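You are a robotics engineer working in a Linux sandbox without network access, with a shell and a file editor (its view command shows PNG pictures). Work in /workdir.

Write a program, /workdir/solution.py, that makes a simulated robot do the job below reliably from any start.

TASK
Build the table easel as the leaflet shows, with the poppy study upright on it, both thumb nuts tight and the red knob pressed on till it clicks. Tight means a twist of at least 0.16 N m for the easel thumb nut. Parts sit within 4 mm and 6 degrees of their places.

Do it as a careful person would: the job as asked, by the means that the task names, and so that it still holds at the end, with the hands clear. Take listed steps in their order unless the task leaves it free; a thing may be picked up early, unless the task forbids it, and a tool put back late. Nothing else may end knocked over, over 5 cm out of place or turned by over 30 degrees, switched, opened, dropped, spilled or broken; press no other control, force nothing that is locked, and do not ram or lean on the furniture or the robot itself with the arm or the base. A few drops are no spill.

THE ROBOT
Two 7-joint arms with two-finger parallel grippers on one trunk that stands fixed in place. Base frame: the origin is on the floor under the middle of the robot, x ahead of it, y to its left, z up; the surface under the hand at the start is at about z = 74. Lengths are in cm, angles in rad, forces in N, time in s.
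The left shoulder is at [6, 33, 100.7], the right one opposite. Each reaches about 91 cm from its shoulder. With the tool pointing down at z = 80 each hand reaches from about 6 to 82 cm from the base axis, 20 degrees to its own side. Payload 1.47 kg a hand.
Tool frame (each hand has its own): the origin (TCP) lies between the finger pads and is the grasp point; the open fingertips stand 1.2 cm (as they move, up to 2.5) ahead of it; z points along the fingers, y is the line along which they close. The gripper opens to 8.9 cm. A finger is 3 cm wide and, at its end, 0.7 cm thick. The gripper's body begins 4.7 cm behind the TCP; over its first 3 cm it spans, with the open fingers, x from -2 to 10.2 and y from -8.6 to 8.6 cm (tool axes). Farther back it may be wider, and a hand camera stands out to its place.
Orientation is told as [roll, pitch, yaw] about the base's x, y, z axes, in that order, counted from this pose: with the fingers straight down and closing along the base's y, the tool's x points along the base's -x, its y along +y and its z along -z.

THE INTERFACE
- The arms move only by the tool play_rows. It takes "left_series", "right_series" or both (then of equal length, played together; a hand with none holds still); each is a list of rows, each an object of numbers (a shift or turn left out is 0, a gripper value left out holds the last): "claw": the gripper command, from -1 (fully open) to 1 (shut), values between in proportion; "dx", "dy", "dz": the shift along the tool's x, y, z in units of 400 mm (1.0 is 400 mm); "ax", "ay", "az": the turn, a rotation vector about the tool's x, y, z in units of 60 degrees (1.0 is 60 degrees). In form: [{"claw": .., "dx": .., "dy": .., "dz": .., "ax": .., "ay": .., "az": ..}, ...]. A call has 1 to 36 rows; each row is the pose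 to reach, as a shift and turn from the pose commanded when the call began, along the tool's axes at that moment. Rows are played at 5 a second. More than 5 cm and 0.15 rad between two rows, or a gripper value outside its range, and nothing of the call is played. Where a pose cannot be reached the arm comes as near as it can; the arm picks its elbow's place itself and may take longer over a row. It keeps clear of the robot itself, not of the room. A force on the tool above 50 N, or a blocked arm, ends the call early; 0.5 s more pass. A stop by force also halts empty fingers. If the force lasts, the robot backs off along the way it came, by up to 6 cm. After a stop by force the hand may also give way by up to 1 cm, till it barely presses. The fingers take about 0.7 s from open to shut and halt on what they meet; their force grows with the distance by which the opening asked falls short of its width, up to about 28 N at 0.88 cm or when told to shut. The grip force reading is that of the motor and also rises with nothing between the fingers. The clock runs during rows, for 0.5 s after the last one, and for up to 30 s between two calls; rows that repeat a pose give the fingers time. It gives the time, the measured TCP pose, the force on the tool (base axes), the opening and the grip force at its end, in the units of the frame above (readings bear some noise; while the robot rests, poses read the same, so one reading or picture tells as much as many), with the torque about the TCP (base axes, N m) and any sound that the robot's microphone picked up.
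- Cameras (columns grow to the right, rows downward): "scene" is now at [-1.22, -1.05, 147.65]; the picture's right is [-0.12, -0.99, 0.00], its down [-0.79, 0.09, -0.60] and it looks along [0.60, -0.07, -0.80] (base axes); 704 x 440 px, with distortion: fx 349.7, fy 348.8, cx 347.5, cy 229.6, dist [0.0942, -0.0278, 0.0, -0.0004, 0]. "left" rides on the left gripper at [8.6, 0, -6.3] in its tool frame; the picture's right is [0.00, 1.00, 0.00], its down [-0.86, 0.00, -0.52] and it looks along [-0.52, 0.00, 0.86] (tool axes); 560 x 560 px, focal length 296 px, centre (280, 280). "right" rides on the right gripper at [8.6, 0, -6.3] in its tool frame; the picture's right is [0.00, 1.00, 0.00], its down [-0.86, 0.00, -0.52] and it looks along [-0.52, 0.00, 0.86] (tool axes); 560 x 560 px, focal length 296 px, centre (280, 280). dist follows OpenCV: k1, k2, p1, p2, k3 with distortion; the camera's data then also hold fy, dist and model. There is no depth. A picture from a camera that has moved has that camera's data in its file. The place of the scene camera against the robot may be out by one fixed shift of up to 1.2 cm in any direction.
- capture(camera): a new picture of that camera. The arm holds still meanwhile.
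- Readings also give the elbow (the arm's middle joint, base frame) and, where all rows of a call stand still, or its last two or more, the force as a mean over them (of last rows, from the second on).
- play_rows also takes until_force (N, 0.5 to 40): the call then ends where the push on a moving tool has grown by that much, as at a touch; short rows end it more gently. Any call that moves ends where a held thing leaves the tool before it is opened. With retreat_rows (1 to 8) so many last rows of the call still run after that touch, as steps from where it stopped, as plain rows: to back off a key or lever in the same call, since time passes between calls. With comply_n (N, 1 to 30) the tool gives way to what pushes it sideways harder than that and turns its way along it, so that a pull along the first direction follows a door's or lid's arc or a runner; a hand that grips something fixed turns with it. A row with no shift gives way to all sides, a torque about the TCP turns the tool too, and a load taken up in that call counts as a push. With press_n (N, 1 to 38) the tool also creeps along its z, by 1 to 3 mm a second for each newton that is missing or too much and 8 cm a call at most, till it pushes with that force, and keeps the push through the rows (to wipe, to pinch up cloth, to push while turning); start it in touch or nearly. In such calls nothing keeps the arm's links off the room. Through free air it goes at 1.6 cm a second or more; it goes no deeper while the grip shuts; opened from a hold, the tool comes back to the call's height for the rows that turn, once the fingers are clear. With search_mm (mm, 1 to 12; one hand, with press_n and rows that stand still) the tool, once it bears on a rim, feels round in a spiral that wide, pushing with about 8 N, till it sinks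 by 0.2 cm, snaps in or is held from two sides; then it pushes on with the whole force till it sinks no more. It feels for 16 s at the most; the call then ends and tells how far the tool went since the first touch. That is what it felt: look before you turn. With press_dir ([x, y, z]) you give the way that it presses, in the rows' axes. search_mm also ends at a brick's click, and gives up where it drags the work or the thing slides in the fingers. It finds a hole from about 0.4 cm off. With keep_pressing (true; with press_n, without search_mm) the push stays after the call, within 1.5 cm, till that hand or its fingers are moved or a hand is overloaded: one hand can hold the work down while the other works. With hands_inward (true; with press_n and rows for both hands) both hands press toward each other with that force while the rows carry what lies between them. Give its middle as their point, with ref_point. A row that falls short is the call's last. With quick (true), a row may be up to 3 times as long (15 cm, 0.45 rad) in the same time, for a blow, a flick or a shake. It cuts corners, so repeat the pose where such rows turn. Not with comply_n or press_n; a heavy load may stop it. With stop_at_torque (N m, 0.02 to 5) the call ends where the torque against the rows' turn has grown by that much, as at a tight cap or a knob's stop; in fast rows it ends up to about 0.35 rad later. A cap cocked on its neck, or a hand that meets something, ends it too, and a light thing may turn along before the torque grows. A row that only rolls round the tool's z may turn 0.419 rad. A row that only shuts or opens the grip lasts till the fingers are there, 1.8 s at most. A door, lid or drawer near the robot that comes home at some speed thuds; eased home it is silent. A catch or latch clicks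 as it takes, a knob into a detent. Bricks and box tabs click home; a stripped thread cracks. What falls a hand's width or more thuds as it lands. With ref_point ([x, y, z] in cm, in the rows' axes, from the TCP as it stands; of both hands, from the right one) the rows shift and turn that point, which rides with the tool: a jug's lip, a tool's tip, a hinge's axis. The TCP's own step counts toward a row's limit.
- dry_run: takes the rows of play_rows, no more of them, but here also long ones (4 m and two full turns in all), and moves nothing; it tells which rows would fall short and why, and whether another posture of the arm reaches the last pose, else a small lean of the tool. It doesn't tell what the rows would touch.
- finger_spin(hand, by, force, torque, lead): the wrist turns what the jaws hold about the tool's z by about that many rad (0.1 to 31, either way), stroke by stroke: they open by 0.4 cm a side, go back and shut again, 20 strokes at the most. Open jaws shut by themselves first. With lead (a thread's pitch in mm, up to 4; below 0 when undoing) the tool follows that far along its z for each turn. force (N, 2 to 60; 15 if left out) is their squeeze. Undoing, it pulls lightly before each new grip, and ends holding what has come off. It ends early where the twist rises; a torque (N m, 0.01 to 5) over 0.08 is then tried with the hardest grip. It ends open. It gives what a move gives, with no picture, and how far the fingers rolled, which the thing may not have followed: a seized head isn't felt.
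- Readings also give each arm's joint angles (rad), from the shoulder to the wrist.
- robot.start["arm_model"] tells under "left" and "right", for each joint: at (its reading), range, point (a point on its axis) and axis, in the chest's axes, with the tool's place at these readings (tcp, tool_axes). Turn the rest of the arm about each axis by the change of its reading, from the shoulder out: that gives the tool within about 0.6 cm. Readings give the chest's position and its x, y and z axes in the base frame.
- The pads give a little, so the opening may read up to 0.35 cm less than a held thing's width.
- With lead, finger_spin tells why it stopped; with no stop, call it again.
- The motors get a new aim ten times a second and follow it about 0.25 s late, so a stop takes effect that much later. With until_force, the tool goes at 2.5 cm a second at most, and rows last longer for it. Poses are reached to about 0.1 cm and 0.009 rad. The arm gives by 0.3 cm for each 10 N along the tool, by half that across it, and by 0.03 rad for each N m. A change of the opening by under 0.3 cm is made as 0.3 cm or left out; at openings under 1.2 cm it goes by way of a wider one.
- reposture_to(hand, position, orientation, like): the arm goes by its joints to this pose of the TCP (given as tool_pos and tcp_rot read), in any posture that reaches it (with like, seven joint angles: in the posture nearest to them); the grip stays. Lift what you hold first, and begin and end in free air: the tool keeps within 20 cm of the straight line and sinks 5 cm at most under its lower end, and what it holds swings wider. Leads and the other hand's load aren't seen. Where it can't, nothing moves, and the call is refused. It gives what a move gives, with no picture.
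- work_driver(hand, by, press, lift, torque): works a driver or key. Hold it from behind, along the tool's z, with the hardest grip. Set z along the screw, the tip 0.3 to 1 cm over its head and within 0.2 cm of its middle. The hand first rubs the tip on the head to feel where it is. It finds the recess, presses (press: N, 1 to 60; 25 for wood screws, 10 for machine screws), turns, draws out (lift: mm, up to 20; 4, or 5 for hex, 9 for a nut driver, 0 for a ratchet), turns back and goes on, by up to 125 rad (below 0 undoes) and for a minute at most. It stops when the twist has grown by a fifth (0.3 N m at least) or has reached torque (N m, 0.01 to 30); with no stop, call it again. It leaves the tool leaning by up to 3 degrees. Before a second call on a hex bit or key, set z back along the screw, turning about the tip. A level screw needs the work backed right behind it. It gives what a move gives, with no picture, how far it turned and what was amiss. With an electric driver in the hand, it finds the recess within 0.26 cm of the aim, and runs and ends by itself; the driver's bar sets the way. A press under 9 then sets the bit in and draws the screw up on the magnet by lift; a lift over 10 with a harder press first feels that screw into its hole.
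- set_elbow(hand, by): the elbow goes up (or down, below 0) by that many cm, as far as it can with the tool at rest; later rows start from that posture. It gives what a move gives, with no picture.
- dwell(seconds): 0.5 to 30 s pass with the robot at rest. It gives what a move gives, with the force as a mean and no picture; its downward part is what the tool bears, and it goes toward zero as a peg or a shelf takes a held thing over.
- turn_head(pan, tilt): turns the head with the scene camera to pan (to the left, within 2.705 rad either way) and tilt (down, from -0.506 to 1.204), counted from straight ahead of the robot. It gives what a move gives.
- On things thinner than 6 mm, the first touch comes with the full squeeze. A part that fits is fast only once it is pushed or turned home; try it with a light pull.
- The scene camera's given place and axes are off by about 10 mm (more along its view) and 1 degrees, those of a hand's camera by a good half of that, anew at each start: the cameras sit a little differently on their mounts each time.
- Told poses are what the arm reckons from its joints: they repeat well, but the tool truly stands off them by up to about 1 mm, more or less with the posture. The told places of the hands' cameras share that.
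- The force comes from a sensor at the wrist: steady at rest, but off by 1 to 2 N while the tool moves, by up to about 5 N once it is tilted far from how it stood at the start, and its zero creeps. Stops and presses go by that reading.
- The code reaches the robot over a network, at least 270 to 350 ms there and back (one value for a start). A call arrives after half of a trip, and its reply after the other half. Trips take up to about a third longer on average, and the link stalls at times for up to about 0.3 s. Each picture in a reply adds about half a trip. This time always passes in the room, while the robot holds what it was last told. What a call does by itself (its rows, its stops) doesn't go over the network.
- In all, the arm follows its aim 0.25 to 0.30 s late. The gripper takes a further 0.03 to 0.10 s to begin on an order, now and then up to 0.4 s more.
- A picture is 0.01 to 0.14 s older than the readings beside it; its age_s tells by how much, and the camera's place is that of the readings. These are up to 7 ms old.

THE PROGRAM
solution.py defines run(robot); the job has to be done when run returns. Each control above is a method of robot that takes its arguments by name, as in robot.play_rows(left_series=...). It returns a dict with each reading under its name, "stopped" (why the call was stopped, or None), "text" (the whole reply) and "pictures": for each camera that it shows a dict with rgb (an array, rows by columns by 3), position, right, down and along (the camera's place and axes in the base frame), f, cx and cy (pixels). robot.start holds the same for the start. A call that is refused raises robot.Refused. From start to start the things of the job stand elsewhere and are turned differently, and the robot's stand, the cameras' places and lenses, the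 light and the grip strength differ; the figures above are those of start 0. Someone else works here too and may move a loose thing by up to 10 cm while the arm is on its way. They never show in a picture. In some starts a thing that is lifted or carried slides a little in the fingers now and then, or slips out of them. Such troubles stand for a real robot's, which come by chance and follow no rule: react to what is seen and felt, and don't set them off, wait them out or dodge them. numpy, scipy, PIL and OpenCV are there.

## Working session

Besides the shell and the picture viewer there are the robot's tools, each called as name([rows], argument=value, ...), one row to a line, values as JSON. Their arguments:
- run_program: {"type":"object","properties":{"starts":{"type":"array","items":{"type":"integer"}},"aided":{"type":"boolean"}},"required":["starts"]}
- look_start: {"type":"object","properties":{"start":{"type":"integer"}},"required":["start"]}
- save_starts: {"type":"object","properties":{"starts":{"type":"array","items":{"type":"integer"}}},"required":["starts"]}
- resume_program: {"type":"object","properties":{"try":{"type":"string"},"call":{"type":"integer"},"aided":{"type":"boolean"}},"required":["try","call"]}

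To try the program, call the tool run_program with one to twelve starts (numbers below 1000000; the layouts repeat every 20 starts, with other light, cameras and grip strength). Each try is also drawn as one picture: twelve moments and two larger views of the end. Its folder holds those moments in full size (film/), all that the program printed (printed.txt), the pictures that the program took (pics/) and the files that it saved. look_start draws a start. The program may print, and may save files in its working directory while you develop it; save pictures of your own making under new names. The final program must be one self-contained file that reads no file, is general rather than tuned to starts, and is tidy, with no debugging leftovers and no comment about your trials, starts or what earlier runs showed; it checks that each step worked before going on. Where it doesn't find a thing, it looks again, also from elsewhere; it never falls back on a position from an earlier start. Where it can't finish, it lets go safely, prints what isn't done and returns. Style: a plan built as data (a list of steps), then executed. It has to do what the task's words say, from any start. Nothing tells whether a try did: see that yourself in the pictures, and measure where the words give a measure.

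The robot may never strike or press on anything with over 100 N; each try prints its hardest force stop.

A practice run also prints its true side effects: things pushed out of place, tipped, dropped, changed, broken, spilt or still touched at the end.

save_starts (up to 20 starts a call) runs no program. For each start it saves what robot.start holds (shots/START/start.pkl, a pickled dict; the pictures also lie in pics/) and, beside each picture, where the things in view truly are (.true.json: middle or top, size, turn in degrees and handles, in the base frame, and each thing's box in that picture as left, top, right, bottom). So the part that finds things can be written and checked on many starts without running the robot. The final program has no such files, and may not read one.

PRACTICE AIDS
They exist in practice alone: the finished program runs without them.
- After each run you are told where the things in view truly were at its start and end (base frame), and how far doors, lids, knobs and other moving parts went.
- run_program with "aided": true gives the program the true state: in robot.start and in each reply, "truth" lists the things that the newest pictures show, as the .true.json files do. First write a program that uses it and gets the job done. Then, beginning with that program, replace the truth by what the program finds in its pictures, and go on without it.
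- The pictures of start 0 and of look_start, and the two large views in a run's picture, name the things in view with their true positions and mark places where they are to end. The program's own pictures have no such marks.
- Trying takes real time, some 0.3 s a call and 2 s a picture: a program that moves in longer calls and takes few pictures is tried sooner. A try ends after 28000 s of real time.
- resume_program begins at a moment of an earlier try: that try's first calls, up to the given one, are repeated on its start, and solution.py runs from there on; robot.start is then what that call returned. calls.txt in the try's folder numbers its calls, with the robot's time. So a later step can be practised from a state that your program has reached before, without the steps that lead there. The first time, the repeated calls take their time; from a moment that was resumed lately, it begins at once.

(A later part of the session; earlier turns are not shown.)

```bash
cd /workdir; python3 - <<'E'
from ed import *
sub('j_build.py','''        """How awkward the remaining steps would be for the arms with the base at a site."""
        costs = [self.easiest(step, flat(*site), boxes)[0] for step, boxes in self.stages(flat(*site))]
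''','''        """How awkward the remaining steps would be with the base at a site, or a little beyond."""
        base = shift(1.2) @ flat(*site)
        costs = [self.easiest(step, base, boxes)[0] for step, boxes in self.stages(base)]
''')
sub('g_scene.py','''        if jump < 2 and support(seen) > max(least, 0.68 * (jump > 0.7)):
            return True
''','''        if (jump < (4 if thing is self.base else 2)
                and support(seen) > max(least, 0.68 * (jump > 0.7), 0.85 * (jump > 2))):
            return True
''')
sub('g_scene.py','''                                        for name, offset in HOLDERS.get(kind.name, [])]

        def rate(guess, offset, likeness, level):
            seen = [Sighting(view, shape, [guess, offset @ place], view.robot + cores)
                    for view in views for shape, place in group]
''','''                                        for name, offset in HOLDERS.get(kind.name, [])]
        riding = Boxes.join(t.shape.core.at(t.local) for t in self.things if t.carrier is thing)

        def rate(guess, offset, likeness, level):
            blockers = cores + riding.at(guess.T @ offset)
            seen = [Sighting(view, shape, [guess, offset @ place], view.robot + blockers)
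                    for view in views for shape, place in group]
''')
E
cat >> r6.py <<'E'
print('@@@')
R=Replay('023_start100'); B=R.state('cross_rail'); sc=B.scene
views=[R.view(n) for n in R.captures(610,618)]; VERB[0]=1
print(sc.find(sc.base,views,True,0.67))
E
python3 r6.py | sed -n '/@@@/,$p'; ./sl.sh 023_start101 023_start103 023_start107 023_start108 023_start111 | grep -E "==|washer|pin"
```

```text
@@@
      base [57.448, -2.147, 74.016] [0.001, -0.002, 1.0] True 0.382999986410141 0.935 0.5 604 1.165
      base [57.443, -2.146, 74.013] [-0.0, 0.002, 1.0] True 0.382999986410141 0.7 0.5 643 0.93
      base [57.444, -2.147, 75.431] [0.001, -0.0, 1.0] True 0.382999986410141 0.698 0.5 663 0.928
True
== 023_start101
  70  152.6 review: pin is doubtful
 227  439.1 INJECT drop pin lift [ 32.719 -31.955  80.285]
 228  440.3 TROUBLE the pin slipped out of the fingers
 249  478.1 found again: pin [ 29.088 -32.108  74.81 ] [ 0.974  0.206 -0.095] False
 435  812.2 INJECT drop washer swing [ 38.21  -39.042  89.326]
 436  813.6 TROUBLE the washer slipped out of the fingers
 450  838.8 found again: washer [34.632 35.168 74.   ] [ 0. -0.  1.] True
 512  981.8 TROUBLE the washer cannot be found
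 550 1082.9 found again: washer [32.214 35.099 74.002] [-0.  0.  1.] True
 586 1182.5 found again: washer [34.692 34.733 74.773] [0.027 0.016 1.   ] False
 622 1281.2 found again: washer [32.32  35.041 74.698] [-0.061 -0.077 -0.995] False
 667 1391.5 found again: washer [34.684 34.415 74.937] [-0.118  0.199  0.973] False
 685 1430.9 found again: washer [34.657 34.375 74.989] [-0.087  0.217  0.972] False
 716 1500.9 found again: washer [34.66  35.085 74.776] [0.035 0.132 0.991] False
 788 1680.2 TROUBLE the washer cannot be found
 867 1879.8 found again: washer [32.714 35.785 74.003] [-0.  0.  1.] True
 909 1977.8 found again: washer [34.268 37.338 74.809] [-0.498 -0.117  0.859] False
 946 2074.6 found again: washer [35.475 36.882 75.173] [-0.023 -0.112 -0.993] False
 970 2136.0 found again: washer [35.48 36.91 74.74] [-0.099  0.05   0.994] False
1006 2230.8 found again: washer [33.818 36.62  75.195] [-0.09   0.043 -0.995] False
1057 2362.0 found again: washer [33.158 37.178 74.49 ] [ 0.053  0.073 -0.996] False
1099 2459.0 found again: washer [36.269 38.103 75.024] [-0.025 -0.11  -0.994] False
1099 2459.0 TROUBLE no washer could be taken up in a way that serves
1181 2655.8 found again: washer [34.333 38.277 74.449] [0.042 0.066 0.997] False
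1217 2751.6 found again: washer [34.687 39.026 73.999] [0. 0. 1.] True
1253 2849.7 found again: washer [35.294 38.712 74.937] [-0.338  0.071 -0.939] False
1304 2979.5 found again: washer [34.713 39.051 74.002] [0. 0. 1.] True
1340 3073.9 TROUBLE the washer cannot be found
1366 3132.9 found again: washer [ 38.578 -38.611  74.   ] [0. 0. 1.] True
== 023_start103
 260  465.9 INJECT drop pin lift [ 32.183 -19.076  82.187]
 261  467.2 TROUBLE the pin slipped out of the fingers
 293  533.9 found again: pin [ 29.295 -19.827  75.236] [-0.886  0.284 -0.367] False
 321  591.6 INJECT drop pin lift [ 33.197 -22.764  83.861]
 322  592.9 TROUBLE the pin slipped out of the fingers
 367  698.9 found again: pin [ 29.461 -23.524  75.191] [0.997 0.081 0.019] False
 379  742.8 review: pin is doubtful
 413  829.7 found again: pin [ 29.647 -23.475  75.133] [0.974 0.174 0.144] False
 457  945.8 found again: pin [ 29.64  -23.406  74.963] [ 0.789  0.186 -0.586] False
 501 1068.4 found again: pin [ 29.601 -23.386  75.016] [0.536 0.17  0.827] False
 546 1192.8 found again: pin [ 29.545 -23.462  75.194] [-0.474  0.106  0.874] False
 572 1256.6 TROUBLE the pin could not be taken up
 608 1338.1 found again: pin [ 29.375 -22.826  75.141] [0.803 0.161 0.574] False
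 931 1929.4 INJECT drop washer swing [ 41.098 -27.462  88.652]
 932 1930.6 TROUBLE the washer slipped out of the fingers
 948 1956.3 found again: washer [32.353 38.936 74.   ] [0. 0. 1.] True
 996 2048.8 found again: washer [32.332 40.098 74.005] [0. 0. 1.] True
1032 2146.1 found again: washer [34.686 39.794 74.774] [0.046 0.13  0.99 ] False
1082 2272.2 found again: washer [32.375 40.118 74.004] [ 0. -0.  1.] True
1118 2370.8 found again: washer [32.214 40.071 74.002] [ 0. -0.  1.] True
1130 2400.1 found again: washer [34.464 40.373 74.686] [0.239 0.194 0.951] False
1158 2459.9 found again: washer [34.677 39.792 75.301] [-0.248 -0.152 -0.957] False
1187 2532.6 found again: washer [34.727 39.762 74.93 ] [-0.034 -0.373 -0.927] False
1217 2609.6 found again: washer [33.672 40.211 74.474] [-0.07  -0.074  0.995] False
1217 2609.6 TROUBLE the washer could not be taken up
1271 2732.1 found again: washer [34.944 39.758 74.94 ] [-0.277  0.32   0.906] False
1331 2873.5 STRESS FAIL left washer the left arm cannot make way
== 023_start107
  40   95.4 review: pin is doubtful
 113  229.4 review: pin is doubtful
 296  552.0 INJECT drop pin swing [ 53.019 -19.33   92.876]
 297  553.2 TROUBLE the pin slipped out of the fingers
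 309  569.8 found again: pin [ 52.066 -15.787  76.285] [ 0.043 -0.796 -0.604] False
 344  634.9 INJECT drop pin swing [ 43.516 -22.893  81.973]
 345  636.1 TROUBLE the pin slipped out of the fingers
 373  696.6 found again: pin [51.164 39.519 74.401] [-0. -0.  1.] True
 407  790.5 TROUBLE the pin cannot be found
 587 1271.9 STRESS FAIL left pin the pin cannot be found
 680 1449.4 review: washer is doubtful
 706 1505.0 review: pin is doubtful
== 023_start108
 183  337.3 INJECT drop pin lift [ 42.131 -21.122  82.904]
 184  338.6 TROUBLE the pin slipped out of the fingers
 216  408.5 found again: pin [ 38.957 -21.548  75.081] [-0.97   0.172 -0.171] False
 557 1153.4 INJECT drop washer swing [ 47.795 -22.793  87.191]
 558 1154.7 TROUBLE the washer slipped out of the fingers
 594 1241.4 found again: washer [39.82  39.543 75.075] [0.043 0.4   0.915] False
 606 1273.7 found again: washer [ 47.703 -22.715  74.   ] [-0. -0.  1.] True
 662 1367.5 INJECT drop washer lift [ 43.069 -28.464  82.182]
 663 1368.8 TROUBLE the washer slipped out of the fingers
 679 1395.3 found again: washer [ 43.104 -28.402  75.468] [ 0.004 -0.007  1.   ] True
== 023_start111
 176  347.0 hand over pin
 426  780.6 INJECT drop washer swing [ 40.112 -33.814  87.069]
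 427  782.0 TROUBLE the washer slipped out of the fingers
 441  803.5 found again: washer [ 39.914 -34.068  74.261] [-0.222 -0.131 -0.966] False
 500  926.1 TROUBLE the washer could not be taken up
 544 1017.3 TROUBLE the washer could not be taken up
 616 1163.8 TROUBLE the washer could not be taken up
 689 1313.0 STRESS FAIL right washer there is no clear way for the left arm
 724 1385.0 INJECT drop washer lift [ 34.557 -32.042  79.385]
 725 1386.3 TROUBLE the washer slipped out of the fingers
 743 1416.9 found again: washer [ 34.591 -32.049  75.547] [ 0.005 -0.012  1.   ] True
```

```bash
cd /workdir; for x in "101 450" "103 948" "108 594" "107 373" "111 441"; do set -- $x; echo == $x; grep -E "^ *$2 .*(       |found)" runs/023_start$1/dbg.txt | awk '{print $NF, $0}' | sort -rn | head -7 | cut -d' ' -f2- | cut -c1-150; done; grep -E "^ *(437|438|439|44[0-9]|450) " runs/023_start101/calls.txt | cut -c1-100 | head -20
```

```text
== 101 450
 450  838.8       washer [34.632 35.168 74.   ] [ 0. -0.  1.] True 0.666 0.675 0.500 22 1.075
 450  838.8       washer [31.763 34.882 74.   ] [ 0. -0.  1.] True 0.567 0.694 0.500 21 1.034
 450  838.8       washer [34.645 35.226 74.15 ] [-0. -0.  1.] True 0.666 0.634 0.500 21 1.033
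 450  838.8       washer [31.723 34.884 74.   ] [ 0. -0.  1.] True 0.567 0.679 0.500 21 1.020
 450  838.8       washer [36.72  34.577 74.   ] [-0.  0.  1.] True 0.666 0.455 0.500 22 0.854
 450  838.8       washer [32.386 50.818 74.   ] [0. 0. 1.] True 0.552 0.484 0.500 20 0.815
 450  838.8       washer [32.4   50.811 74.   ] [0. 0. 1.] True 0.552 0.479 0.500 20 0.810
== 103 948
 948 1956.3       washer [32.353 38.936 74.15 ] [0. 0. 1.] True 0.671 0.731 0.500 20 1.133
 948 1956.3       washer [32.342 38.952 74.   ] [0. 0. 1.] True 0.671 0.637 0.500 22 1.039
 948 1956.3       washer [72.179 50.218 74.   ] [0. 0. 1.] True 0.569 0.665 0.500 13 1.007
 948 1956.3       washer [72.158 50.166 74.   ] [0. 0. 1.] True 0.569 0.651 0.500 13 0.992
 948 1956.3       washer [34.584 40.523 74.   ] [ 0. -0.  1.] True 0.562 0.641 0.500 23 0.979
 948 1956.3       washer [32.309 39.02  74.   ] [0. 0. 1.] True 0.671 0.543 0.500 22 0.946
 948 1956.3       washer [ 34.194 -30.925  75.522] [ 0.001 -0.001  1.   ] True 0.400 0.473 0.500 96 0.713
== 108 594
 594 1241.4       washer [53.446 48.808 74.398] [ 0.175 -0.8    0.574] False 0.702 0.814 0.500 40 1.035
 594 1241.4       washer [39.768 39.573 75.213] [0.043 0.4   0.915] False 0.760 0.714 0.500 74 0.970
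 594 1241.4       washer [37.35  39.887 74.104] [ 0.098 -0.001  0.995] False 0.781 0.474 0.500 84 0.893
 594 1241.4       washer [37.389 39.792 74.   ] [-0.  0.  1.] True 0.703 0.444 0.500 77 0.866
 594 1241.4       washer [37.397 39.783 74.001] [-0.  0.  1.] True 0.703 0.442 0.500 78 0.864
 594 1241.4       washer [36.805 39.214 75.562] [-0.972 -0.099  0.215] False 0.770 0.595 0.500 55 0.857
 594 1241.4       washer [39.808 40.81  75.19 ] [0.916 0.39  0.098] False 0.759 0.561 0.500 52 0.817
== 107 373
 373  696.6       pin [51.164 39.519 74.001] [-0. -0.  1.] True 0.366 0.784 0.708 40 1.086
 373  696.6       pin [47.289 -4.063 75.28 ] [-0.595 -0.488 -0.639] False 0.500 0.767 0.500 30 1.017
 373  696.6       pin [52.151 37.433 76.479] [ 0.024 -0.868  0.495] False 0.642 0.713 0.750 23 0.999
 373  696.6       pin [51.159 39.532 74.401] [-0. -0.  1.] True 0.366 0.657 0.708 41 0.960
 373  696.6       pin [53.152 36.945 76.002] [-0.375 -0.631 -0.679] False 0.592 0.709 0.722 32 0.953
 373  696.6       pin [53.566 37.985 73.999] [-0. -0.  1.] True 0.448 0.608 0.633 44 0.930
 373  696.6       pin [51.113 39.933 74.   ] [-0. -0.  1.] True 0.366 0.632 0.625 41 0.901
== 111 441
 441  803.5       washer [ 39.876 -34.058  74.116] [-0.222 -0.131 -0.966] False 0.634 0.969 0.500 131 1.300
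 441  803.5       washer [ 39.892 -34.083  74.139] [ 0.263 -0.039  0.964] False 0.655 0.935 0.500 132 1.278
 441  803.5       washer [ 39.908 -34.082  74.11 ] [-0.25   0.053 -0.967] False 0.631 0.922 0.500 131 1.251
 441  803.5       washer [ 25.131 -29.645  74.665] [0.69  0.434 0.58 ] False 0.635 0.474 0.500 62 0.655
 441  803.5       washer [ 40.117 -32.975  75.041] [0.76  0.649 0.023] False 0.613 0.430 0.500 108 0.598
 441  803.5       washer [ 36.497 -35.731  75.49 ] [-0.002  0.     1.   ] True 0.400 0.254 0.500 112 0.494
 441  803.5       washer [ 30.92  -69.672  74.   ] [0. 0. 1.] True 0.496 0.158 0.500 3 0.456
437 818.3 s capture
438 819.0 s capture
439 819.6 s capture
440 822.5 s reposture_to
441 825.1 s reposture_to
442 825.6 s capture
443 829.4 s reposture_to
444 832.9 s reposture_to
445 833.4 s capture
446 838.8 s reposture_to
447 839.2 s capture
448 846.5 s reposture_to
449 846.9 s capture
450 848.7 s play_rows
```

```bash
cd /workdir; cat > r7.py <<'E'
from rp import *
VERB[0]=0
rows=[]
for run,state,a,b,p in [('023_start101','cross_rail',437,452,(38.6,-38.6,74.2)),('023_start103','right_washer',933,948,(41.1,-27.5,74.2)),('023_start108','cross_rail',559,572,(47.7,-22.7,74.2))]:
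    R=Replay(run); B=R.state(state); ims=[];ms=[]
    for n in R.captures(a,b):
        v=R.view(n); px,d=v.project(np.array(p))
        if v.contains(px,30) and d>2:
            c,r=np.int32(px); ims.append(cv2.resize(v.rgb[r-30:r+30,c-30:c+30],(200,200),interpolation=cv2.INTER_NEAREST)); ms.append(cv2.resize(np.dstack([v.shows('white')[r-30:r+30,c-30:c+30]*255]*3),(200,200),interpolation=cv2.INTER_NEAREST))
            print(run,n,round(d,1),v.tint[r,c+int(0.65*v.f/d)].round(2),v.tint[r,c-int(0.65*v.f/d)].round(2))
    ims=(ims+[np.zeros((200,200,3),np.uint8)]*5)[:5]; ms=(ms+[np.zeros((200,200,3),np.uint8)]*5)[:5]
    rows+= [np.hstack(ims),np.hstack(ms)]
cv2.imwrite('v/s.png',np.vstack(rows)[...,::-1])
E
python3 r7.py
```

```text
Traceback (most recent call last):
  File "/workdir/r7.py", line 10, in <module>
    print(run,n,round(d,1),v.tint[r,c+int(0.65*v.f/d)].round(2),v.tint[r,c-int(0.65*v.f/d)].round(2))
                ~~~~~^^^^^
TypeError: type numpy.ndarray doesn't define __round__ method
```

```bash
cd /workdir; sed -i 's/round(d,1)/round(float(d),1)/' r7.py; python3 r7.py
```

```text
023_start101 440 24.6 [-0.03 -0.07 -0.17] [-0.04 -0.07 -0.17]
023_start101 442 24.6 [-0.03 -0.07 -0.17] [-0.04 -0.07 -0.17]
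023_start101 445 31.7 [-0.33 -0.04 -0.11] [-0.33 -0.04 -0.11]
023_start101 448 32.5 [-0.36 -0.04 -0.12] [-0.31 -0.05 -0.12]
023_start101 450 32.7 [-0.18 -0.05 -0.14] [-0.23 -0.05 -0.13]
023_start101 452 16.7 [-0.29 -0.05 -0.13] [-0.31 -0.05 -0.13]
023_start103 936 23.9 [-0.16 -0.05 -0.16] [-0.18 -0.05 -0.15]
023_start103 938 23.9 [-0.19 -0.05 -0.17] [-0.17 -0.06 -0.15]
023_start103 941 40.3 [-0.3  -0.03 -0.14] [-0.29 -0.05 -0.1 ]
023_start103 946 41.4 [-0.33 -0.04 -0.09] [-0.33 -0.06 -0.1 ]
023_start103 948 41.5 [-0.08 -0.05 -0.16] [-0.02 -0.05 -0.16]
023_start108 562 23.2 [ 0.11 -0.08 -0.18] [ 0.1  -0.07 -0.17]
023_start108 564 23.2 [ 0.1  -0.09 -0.17] [ 0.1  -0.08 -0.16]
023_start108 566 41.1 [-0.27 -0.05 -0.11] [-0.18 -0.04 -0.1 ]
023_start108 568 42.2 [-0.14 -0.06 -0.13] [-0.15 -0.06 -0.13]
023_start108 570 42.3 [-0.13 -0.06 -0.13] [-0.1  -0.05 -0.13]
```

View /workdir/v/s.png

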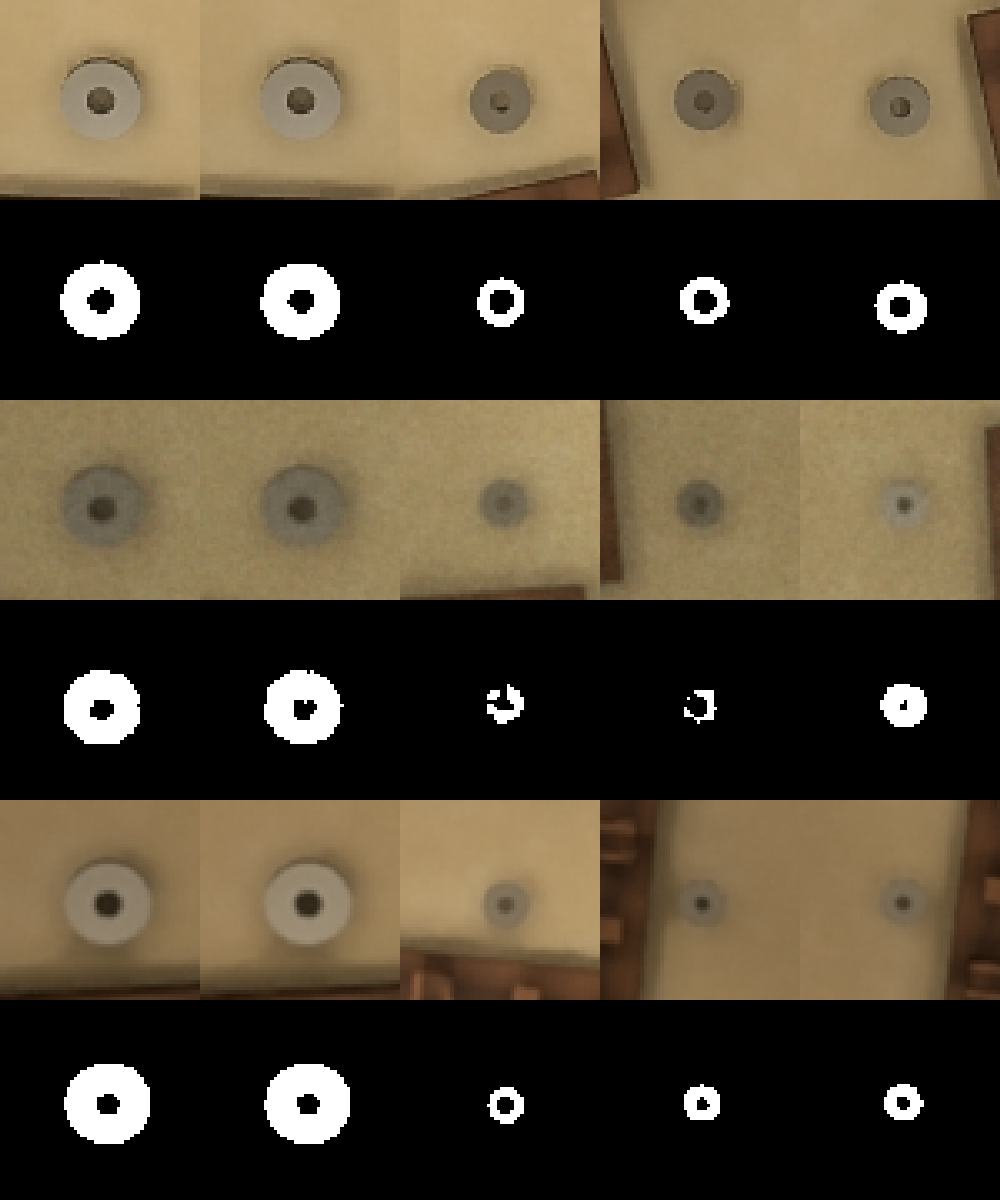

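```bash
cd /workdir; python3 - <<'E'
from ed import *
sub('g_scene.py','''        self.bare = np.zeros(Chart.SIZE, bool)
        self.near_edge = 15.0
''','''        self.bare = np.zeros(Chart.SIZE, bool)
        self.odds = np.ones(Chart.SIZE)    # how well a part may lie in each cell
        self.near_edge = 15.0
''')
sub('g_scene.py','''        self.bare = self.top & ndimage.binary_closing(bare | ~chart.seen, iterations=2)
''','''        self.bare = self.top & ndimage.binary_closing(bare | ~chart.seen, iterations=2)
        self.rate_cells()

    def rate_cells(self):
        """Once all parts are found, whatever else lies on the table is no likely place for one."""
        strange = ndimage.binary_dilation(self.top & ~self.bare, iterations=3)
        self.odds = self.top * np.where(strange & all(t.guess for t in self.things), 0.35, 1)
''')
sub('g_scene.py','return chart.matches(boxes, 0.01, self.top, 3)','return chart.matches(boxes, 0.01, self.odds, 3)')
sub('g_scene.py','chart.matches(boxes, PI, self.top, 3)','chart.matches(boxes, PI, self.odds, 3)')
sub('g_scene.py','alike.grown(0.3), self.top)','alike.grown(0.3), self.odds)')
sub('g_scene.py','''            score = support(seen) + 0.6 * likeness + 0.4 * (marked(seen) - 0.5)
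''','''            share = support(seen, 45 * anyhow)
            score = share + 0.6 * likeness + 0.4 * (marked(seen) - 0.5)
''')
sub('g_scene.py','return Find(merit, score, support(seen), T, likeness, level)','return Find(merit, score, share, T, likeness, level)')
s=open('rp.py').read()
s=s.replace("        b.built={k","        sc.rate_cells()\n        b.built={k")
open('rp.py','w').write(s)
E
grep -n "top" devrun.py fake.py | head; cat > r8.py <<'E'
from r1 import *
for run,state,name,a,b,k in [('023_start101','cross_rail','washer',437,450,0),('023_start101','cross_rail','washer',437,450,1),('023_start103','right_washer','washer',933,948,0),('023_start108','cross_rail','washer',559,572,0),('023_start108','cross_rail','washer',559,572,1),('023_start107','right_pin','pin',346,373,0)]:
    R,B,th=case(run,state,name,a,b,k)
cv2.imwrite('v/s.png',cv2.resize(np.uint8(B.scene.odds*255)[::-1,::-1],None,fx=2,fy=2))
E
python3 r8.py
```

```text
devrun.py:26:              top=sc.top, bare=sc.bare, edge=sc.near_edge, site=b.site, built={k: sc.things.index(t) for k, t in b.built.items()},
devrun.py:35:    sc.top, sc.bare, sc.near_edge, b.site = st["top"], st["bare"], st["edge"], st["site"]
fake.py:12:        s.start=start; s.state={k:v for k,v in start.items() if k not in('pictures','text')}; s.state['stopped']=None; s.state['text']=''; s.state['heard']='snap'; s.t=0; s.L={k:Linkage(start,k) for k in('left','right')}; s.short=0; s.hits=[]; s.risk=s.carry=0
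fake.py:34:    def finger_spin(s,hand,**k): s.t+=150; return dict(s.state,stopped='torque asked for')
fake.py:44:    M,th,sc.bare,sc.top,sc.near_edge=pickle.load(open(f'v/scene{n}.pkl','rb'))
023_start101 washer 7 views True was [ 32.9 -35.8  75.5] [ 38.67 -38.54  74.  ] [ 0. -0.  1.] True cpu 0.3
023_start101 washer 7 views True was [ 33.  -39.6  75.5] [ 38.67 -38.54  74.  ] [ 0. -0.  1.] True cpu 0.3
023_start103 washer 7 views True was [32.4 38.9 74. ] [ 41.06 -27.51  74.  ] [-0. -0.  1.] True cpu 0.4
023_start108 washer 8 views True was [ 42.7 -24.7  75.5] [ 47.71 -22.79  74.  ] [0. 0. 1.] True cpu 0.3
023_start108 washer 8 views True was [ 43.1 -28.5  75.5] [ 47.71 -22.79  74.  ] [0. 0. 1.] True cpu 0.3
023_start107 pin 13 views False was [ 44.6 -22.1  76.1] cpu 3.8
```

```bash
cd /workdir; python3 - <<'E'
s=open('devrun.py').read()
s=s.replace('''st["edge"], st["site"]
''','''st["edge"], st["site"]
''')
print(s)
E
awk '$1>=441 && $1<=500' runs/023_start111/dbg.txt | grep -v "       washer" | cut -c1-170 | head -90
```

```text
# development harness, appended to the sources by mk.py
import pickle, time, traceback, os
_F = open("dbg.txt", "w"); _ROBOT = [None]; _N = [0]
def _fmt(x):
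    if isinstance(x, np.ndarray): return np.array2string(x, precision=3, suppress_small=True, max_line_width=300).replace("\n", "")
    if isinstance(x, (float, np.floating)): return f"{x:.3f}"
    if isinstance(x, (tuple, list)): return "[" + " ".join(map(_fmt, x)) + "]"
    return str(x)
def LOG(*a):
    r = _ROBOT[0]; _F.write(f"{r.n:4d} {r.t:6.1f} " + " ".join(map(_fmt, a)) + "\n"); _F.flush()
def SHOW(views, sightings):
    _N[0] += 1
    out = []
    for v in views:
        out.append((v.call, [(s.linearise([])[0].astype('f4'), s.miss.astype('f4'), s.trust.astype('f4')) for s in sightings if s.view is v and len(s)]))
    with open("show.pkl", "ab") as f: pickle.dump((_N[0], out), f)
    return f"#{_N[0]}"
_capture = Arm.capture
def _cap(self, other):
    if _ROBOT[0].t > 2700: raise Impasse("dev time limit")
    v = _capture(self, other); v.call = _ROBOT[0].n; return v
Arm.capture = _cap
def save_state(b, name):
    sc = b.scene; ref = lambda c: None if c is None else ('base' if c is sc.base else c.side)
    st = dict(things=[(ref(t.carrier), None if t.guess is None else (t.guess.T, t.guess.nominal), t.offset, t.seat) for t in sc.things],
              top=sc.top, bare=sc.bare, edge=sc.near_edge, site=b.site, built={k: sc.things.index(t) for k, t in b.built.items()},
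              mounts=[a.mount.T for a in b.arms], model={**{k: _START[k] for k in ("arm_model", "chest position", "chest axes")}},
              pos=[_ROBOT[0].last[s + "_tool_pos"] for s in ("left", "right")], call=_ROBOT[0].n)
    pickle.dump(st, open(f"state_{name.replace(' ', '_')}.pkl", "wb")); LOG("STATE", name)
def load_state(b, st):
    sc = b.scene
    for t, (c, g, o, seat) in zip(sc.things, st["things"]):
        t.carrier = sc.base if c == 'base' else None; t.offset = o; t.seat = seat
        if g is not None: t.guess = Guess(g[1]); t.guess.T = g[0]
    sc.top, sc.bare, sc.near_edge, b.site = st["top"], st["bare"], st["edge"], st["site"]
    b.built = {k: sc.things[i] for k, i in st["built"].items()}
    for a, T in zip(b.arms, st["mounts"]): a.mount.T = T if abs(T[:3, 3]).max() > 5 else CAMERA @ T
def run(robot):
    global _START
    robot = _ROBOT[0] = Logged(robot); st = None
    if RESUME:
        st = pickle.load(open(RESUME, "rb")); robot.start = {**st["model"], **robot.start}; robot.n = st["call"]
        robot.start["pictures"] = {s: dict(position=[0, 0, 0], right=X, down=Y, along=Z) for s in ("left", "right")}
    _START = robot.start
    b = Builder(robot); done = None
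    try:
        if st: load_state(b, st)
        else: b.take_stock(); save_state(b, "stock")
        for step in PLAN:
            if step.name in b.built: continue
            LOG("==== STEP", step.name)
            b.do(step); done = step.name; save_state(b, step.name)
            if step.name == UNTIL: break
    except (Trouble, Impasse) as e:
        LOG("GAVE UP", traceback.format_exc()); print("trouble:", e)
    except Exception as e:
        LOG("CRASH", traceback.format_exc()); print("crash:", repr(e))
    if not UNTIL:
        try: b.stand_down()
        except Exception as e: LOG("CRASH", traceback.format_exc()); print("crash:", repr(e))
    print("done up to", done, "t", robot.t, "wall", round(time.time() - robot.t0))

 441  803.5 found again: washer [ 39.914 -34.068  74.261] [-0.222 -0.131 -0.966] False
 441  803.5 measured [[base [156 0 95 82 59] 0.910]] 1.000 #180
 441  803.5 measured [[stand [31 0 80 91 74] 0.800]] 1.000 #181
 441  803.5 measured [[study [60 0 7 21 11] 0.910]] 1.000 #182
 441  803.5 measured [[tray [98 219 142 184 149] 0.870]] 1.000 #183
 441  803.5 measured [[washer [12 35 27 29 27] 0.960]] 1.000 #184
 441  803.5 measured [[clamp [58 0 0 0 0] 0.900]] 1.000 #185
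 441  803.5 measured [[pot [20 0 76 82 4] 0.890]] 1.000 #186
 441  803.5 measured [[beaker [41 47 71 68 71] 0.880]] 1.000 #187
 441  803.5 measured [[knob [22 32 0 31 27] 0.960]] 1.000 #188
 441  803.5 measured [[nut [16 43 29 28 29] 0.930]] 1.000 #189
 441  803.5 measured [[nut [13 36 29 27 27] 0.930]] 1.000 #190
 441  803.5 relay washer
 441  803.5 grasp washer right 98 10.500 [ 41.066 -34.24   77.123]
 442  810.5    right reposture_to None force [0.3 0.4 0.3] opening 8.830
 443  810.5 measured [[washer [41] 1.000]] 1.000 #191
 443  810.5 off by [0.066 0.023]
 444  812.7    right play_rows None force [0.1 0.2 0.5] opening 2.640
 445  816.7    right play_rows None force [-0.2  0.   0.6] opening 2.640
 446  816.7 still there 60 0.917 #192
 447  819.2    right play_rows stopped in row 5 (right hand): the force on the tool changed by as much as was asked; the commanded pose now lies on the row's line, as far
 448  820.5    right play_rows None force [ 0.5 -0.2  1.5] opening 0.000
 449  821.7    right play_rows None force [0.  0.3 0.6] opening 2.680
 449  821.7 missed
 450  823.2    right play_rows None force [0.3 0.1 0. ] opening 2.680
 451  825.0    right play_rows None force [0.  0.1 0.3] opening 8.880
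 452  829.5    right reposture_to None force [0.2 0.3 0.3] opening 8.880
 453  831.8    right reposture_to None force [0.  0.6 0.4] opening 8.880
 454  834.0    right reposture_to None force [0.  0.1 0.7] opening 8.880
 456  836.9    right reposture_to None force [0.  0.3 0.4] opening 8.880
 457  839.2    right reposture_to None force [0.  0.4 0.6] opening 8.880
 459  845.0    right reposture_to None force [0.  0.4 0.6] opening 8.880
 460  845.0 grasp washer right 114 11.820 [ 40.169 -33.083  77.391]
 461  850.5    right reposture_to None force [0.3 0.2 0.3] opening 8.880
 462  850.5 measured [[washer [41] 0.620]] 1.000 #193
 462  850.5 measured [[washer [41] 1.000]] 3.000 #194
 462  850.5 off by [1.108 0.337]
 462  850.5 grasp washer right 94 10.570 [ 40.054 -33.395  77.3  ]
 463  853.8    right reposture_to None force [0.4 0.5 0.3] opening 8.880
 464  853.8 measured [[washer [46] 0.980]] 1.000 #195
 464  853.8 off by [0.186 0.072]
 465  856.0    right play_rows None force [0.3 0.3 0.5] opening 2.640
 466  860.3    right play_rows None force [0.1 0.  0.3] opening 2.640
 467  860.3 still there 56 1.000 #196
 468  863.5    right play_rows stopped in row 8 (right hand): the force on the tool changed by as much as was asked; the commanded pose now lies on the row's line, as far
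 469  865.0    right play_rows None force [1.  0.5 3.7] opening 0.000
 470  866.4    right play_rows None force [0.5 0.4 0.4] opening 2.680
 470  866.4 missed
 471  867.9    right play_rows None force [0.1 0.1 0.2] opening 2.680
 472  869.4    right play_rows None force [0.2 0.2 0.2] opening 8.830
 473  872.0    right reposture_to None force [0.  0.3 0.2] opening 8.830
 474  874.6    right reposture_to None force [0.2 0.4 0.1] opening 8.830
 476  877.4    right reposture_to None force [ 0.2  0.3 -0.1] opening 8.830
 477  879.9    right reposture_to None force [0.7 0.1 0.8] opening 8.830
 479  885.7    right reposture_to None force [0.6 0.5 0.4] opening 8.830
 480  885.7 grasp washer right 14 11.430 [ 40.834 -34.289  77.396]
 481  891.4    right reposture_to None force [0.3 0.4 0.8] opening 8.830
 482  891.4 measured [[washer [41] 0.550]] 1.000 #197
 482  891.4 measured [[washer [42] 0.980]] 3.000 #198
 482  891.4 off by [1.295 0.335]
 482  891.4 grasp washer right 99 10.550 [ 40.135 -33.947  77.254]
 483  894.6    right reposture_to None force [0.3 0.1 0.4] opening 8.830
 484  894.6 measured [[washer [46] 0.960]] 1.000 #199
 484  894.6 off by [0.216 0.018]
 485  896.8    right play_rows None force [0.1 0.1 0.3] opening 2.640
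 486  901.1    right play_rows None force [0.5 0.3 0.6] opening 2.640
 487  901.1 still there 56 0.982 #200
 488  904.0    right play_rows stopped in row 8 (right hand): the force on the tool changed by as much as was asked; the commanded pose now lies on the row's line, as far
 489  905.5    right play_rows None force [1.8 1.  4.1] opening 0.000
 490  907.0    right play_rows None force [0.2 0.5 0.8] opening 2.680
 490  907.0 missed
 491  908.4    right play_rows None force [0.6 0.2 0.3] opening 2.680
 492  910.1    right play_rows None force [0.6 0.4 0.5] opening 8.880
 493  912.7    right reposture_to None force [0.5 0.4 0.1] opening 8.880
 494  915.2    right reposture_to None force [0.5 0.2 0.3] opening 8.880
 496  918.1    right reposture_to None force [0.5 0.4 0.3] opening 8.880
 497  920.3    right reposture_to None force [0.6 0.3 0.3] opening 8.880
 499  926.1    right reposture_to None force [0.5 0.3 0.5] opening 8.880
 500  926.1 TROUBLE the washer could not be taken up
```

```bash
cd /workdir; sed -i 's/^    b.built = {k: sc.things\[i\] for k, i in st\["built"\].items()}/    sc.rate_cells()\n&/' devrun.py; sed -i 's/^    M,th,sc.bare,sc.top,sc.near_edge=.*/&/' fake.py; python3 - <<'E'
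from dev import *
o=log('runs/023_start111')
for e in o:
    if 440<=e[0]<=500 and isinstance(e[3],dict) and 'truth' in e[3] and e[1]=='capture':
        print(e[0],[ {k:v for k,v in t.items() if k not in('box','size','name')} for t in e[3]['truth'] if 'washer' in t['name'] and abs(t.get('middle',[0,0,0])[0]-40)<3][:1])
E
python3 sh.py 023_start111 c443 c446 c464 c467 c484 c487 -s 0.6
```

```text
441 []
443 []
446 []
455 []
458 []
460 []
462 []
464 []
467 []
475 []
478 []
480 []
482 []
484 []
487 []
495 []
498 []
500 []
```

View /workdir/v/s.png

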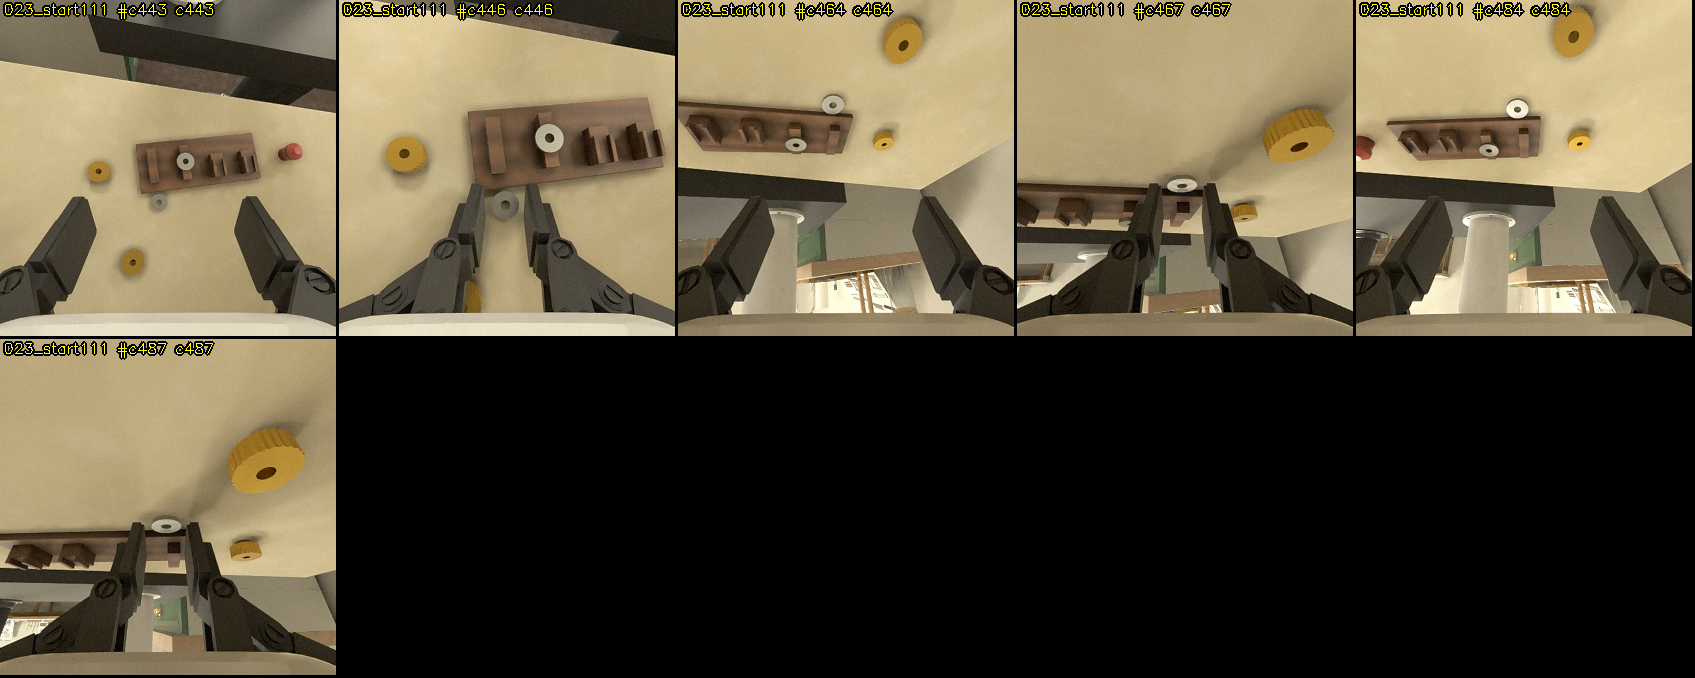

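```bash
cd /workdir; python3 - <<'E'
from dev import *
o=log('runs/023_start111')
for e in o:
    if e[0] in (443,446,464,484,500) and isinstance(e[3],dict) and 'truth' in e[3]:
        print(e[0],[t for t in e[3]['truth'] if 'washer' in str(t)])
E
```

```text
443 [{'name': 'steel washer', 'centre': [35.0, -31.7, 75.6], 'size': [2.0, 2.0, 0.3], 'yaw': -77.0, 'tilt': 0, 'foot_top_z': [75.5, 75.8]}, {'name': 'steel washer', 'centre': [39.9, -34.1, 74.1], 'size': [2.0, 2.0, 0.3], 'yaw': -74.0, 'tilt': 0, 'foot_top_z': [74.0, 74.3]}]
446 [{'name': 'steel washer', 'centre': [35.0, -31.7, 75.6], 'size': [2.0, 2.0, 0.3], 'yaw': -77.0, 'tilt': 0, 'foot_top_z': [75.5, 75.8]}, {'name': 'steel washer', 'centre': [39.9, -34.1, 74.1], 'size': [2.0, 2.0, 0.3], 'yaw': -74.0, 'tilt': 0, 'foot_top_z': [74.0, 74.3]}]
464 [{'name': 'steel washer', 'centre': [35.0, -31.7, 75.6], 'size': [2.0, 2.0, 0.3], 'yaw': -77.0, 'tilt': 0, 'foot_top_z': [75.5, 75.8]}, {'name': 'steel washer', 'centre': [39.6, -34.0, 74.1], 'size': [2.0, 2.0, 0.3], 'yaw': -74.0, 'tilt': 0, 'foot_top_z': [74.0, 74.3]}]
484 [{'name': 'steel washer', 'centre': [35.0, -31.7, 75.6], 'size': [2.0, 2.0, 0.3], 'yaw': -77.0, 'tilt': 0, 'foot_top_z': [75.5, 75.8]}, {'name': 'steel washer', 'centre': [39.6, -33.9, 74.1], 'size': [2.0, 2.0, 0.3], 'yaw': -69.0, 'tilt': 0, 'foot_top_z': [74.0, 74.3]}]
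500 [{'name': 'steel washer', 'centre': [34.9, -31.7, 75.6], 'size': [2.0, 2.0, 0.3], 'yaw': -77.0, 'tilt': 0, 'foot_top_z': [75.5, 75.8]}, {'name': 'steel washer', 'centre': [39.5, -34.0, 74.1], 'size': [2.0, 2.0, 0.3], 'yaw': -71.0, 'tilt': 0, 'foot_top_z': [74.0, 74.3]}]
```

```bash
cd /workdir; python3 - <<'E'
from ed import *
between('f_parts.py','    def settling(self, T):','HALF_TURN = (SAME','''    def settled(self, T):
        """The place on the table and the way of lying that it would tip into, and by what angle."""
        axes = np.array([(T @ spin @ inv(rest))[:3, :3]
                         for rest in self.rests for spin in self.turns])
        k = axes[:, 2, 2].argmax()
        yaw = np.arctan2(axes[k, 1, 0] - axes[k, 0, 1], axes[k, 0, 0] + axes[k, 1, 1])
        return (flat(*moved(T, self.middle)[:2], yaw), self.rests[k // len(self.turns)],
                np.arccos(min(axes[k, 2, 2], 1)))


''')
sub('g_scene.py','''            settling = Rotation.from_rotvec(kind.settling(T))
            for tip in [np.eye(3)] + [settling.as_matrix()] * int(0.08 < settling.magnitude() < 0.6):
                middle = pose(moved(T, kind.middle), tip @ T[:3, :3])
''','''            place, rest, tip = kind.settled(T)
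            for turned in [T] + [place @ rest] * int(0.08 < tip < 0.6):
                middle = pose(moved(T, kind.middle), turned[:3, :3])
''')
sub('g_scene.py','np.linalg.norm(thing.kind.settling(T)) < 0.12','thing.kind.settled(T)[2] < 0.12')
sub('g_scene.py','''        if best.score > 0.8 and best.level:
''','''        if best.score > 0.8 and not best.level:
            place, rest, _ = kind.settled(best.T)
            lying = Guess(place, (0.2, 0.2, 0.02), (0.002, 0.002, 0.05))
            best = max(best, rate(lying, rest, best.likeness, True))
        if best.score > 0.8 and best.level:
''')
F='''def flat(x, y, yaw):
    """A pose on the table, or an array of them."""
    T = np.tile(SAME, np.shape(x) + (1, 1))
    T[..., :3, :3] = Rotation.from_rotvec(np.multiply.outer(yaw, Z)).as_matrix()
    T[..., 0, 3], T[..., 1, 3], T[..., 2, 3] = x, y, TABLE
    return T


'''
sub('j_build.py',F,'')
sub('a_math.py','def inv(T):',F+'def inv(T):')
E
tail -5 src/f_parts.py >/dev/null; grep -n "HALF_TURN = " -B12 src/f_parts.py | tail -16; ./sl.sh 023_start103 023_start105 | grep -E "==|nut"; cat > r8.py <<'E'
from r1 import *
for run,state,name,a,b,k in [('023_start111','cross_rail','washer',428,441,0),('023_start100','right_washer','washer',760,778,0)]:
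    R,B,th=case(run,state,name,a,b,k,verb=0)
E
python3 r8.py
```

```text
222-        return max(T[2, :3] @ spin[:3, :3] @ self.rests[0][2, :3] for spin in self.turns) > 0.9
223-
224-    def settled(self, T):
225-        """The place on the table and the way of lying that it would tip into, and by what angle."""
226-        axes = np.array([(T @ spin @ inv(rest))[:3, :3]
227-                         for rest in self.rests for spin in self.turns])
228-        k = axes[:, 2, 2].argmax()
229-        yaw = np.arctan2(axes[k, 1, 0] - axes[k, 0, 1], axes[k, 0, 0] + axes[k, 1, 1])
230-        return (flat(*moved(T, self.middle)[:2], yaw), self.rests[k // len(self.turns)],
231-                np.arccos(min(axes[k, 2, 2], 1)))
232-
233-
234:HALF_TURN = (SAME, turn(Z, PI))
== 023_start103
1341 2888.6 INJECT drop nut swing [ 52.586 -49.17   88.879]
1342 2889.8 TROUBLE the nut slipped out of the fingers
1354 2906.6 found again: nut [ 60.78  -57.549  73.589] [ 0.011 -0.106  0.994] False
1387 2966.8 TROUBLE in put_in the nut does not meet its stud
1389 2970.9 TROUBLE the nut does not meet its stud
1399 2984.0 TROUBLE in put_in the nut does not meet its stud
1401 2988.3 TROUBLE the nut does not meet its stud
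1427 3041.9 TROUBLE in put_in the nut does not meet its stud
1429 3046.0 TROUBLE the nut does not meet its stud
1455 3098.2 TROUBLE in put_in the nut does not meet its stud
1457 3102.6 TROUBLE the nut does not meet its stud
1483 3152.4 TROUBLE in put_in the nut does not meet its stud
1485 3156.6 TROUBLE the nut does not meet its stud
1485 3156.6 STRESS FAIL right thumb nut the nut does not meet its stud
1516 3208.3 TROUBLE in put_in the nut does not meet its stud
1518 3212.4 TROUBLE the nut does not meet its stud
1530 3229.5 TROUBLE in put_in the nut does not meet its stud
1532 3233.6 TROUBLE the nut does not meet its stud
1559 3288.3 TROUBLE in put_in the nut does not meet its stud
1561 3293.2 TROUBLE the nut does not meet its stud
1565 3301.0 STRESS FAIL left thumb nut dev time limit
== 023_start105
 512  854.7 INJECT drop nut lift [ 22.51  -14.568  77.312]
 513  855.9 TROUBLE the nut slipped out of the fingers
 530  884.6 found again: nut [ 22.483 -14.619  74.096] [0.01  0.042 0.999] False
 559 1089.3 INJECT shift nut [ 30.962 -50.025  74.012] [ 27.698 -55.933  74.012]
 572 1113.6 found again: nut [ 30.993 -50.013  73.965] [-0. -0.  1.] True
023_start111 washer 7 views True was [ 35.1 -31.8  75.5] [ 39.89 -34.06  74.  ] [ 0. -0.  1.] True cpu 0.4
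023_start100 washer 7 views True was [ 41.9 -24.3  75.5] [ 41.93 -24.31  75.56] [-0. -0.  1.] True cpu 0.3
```

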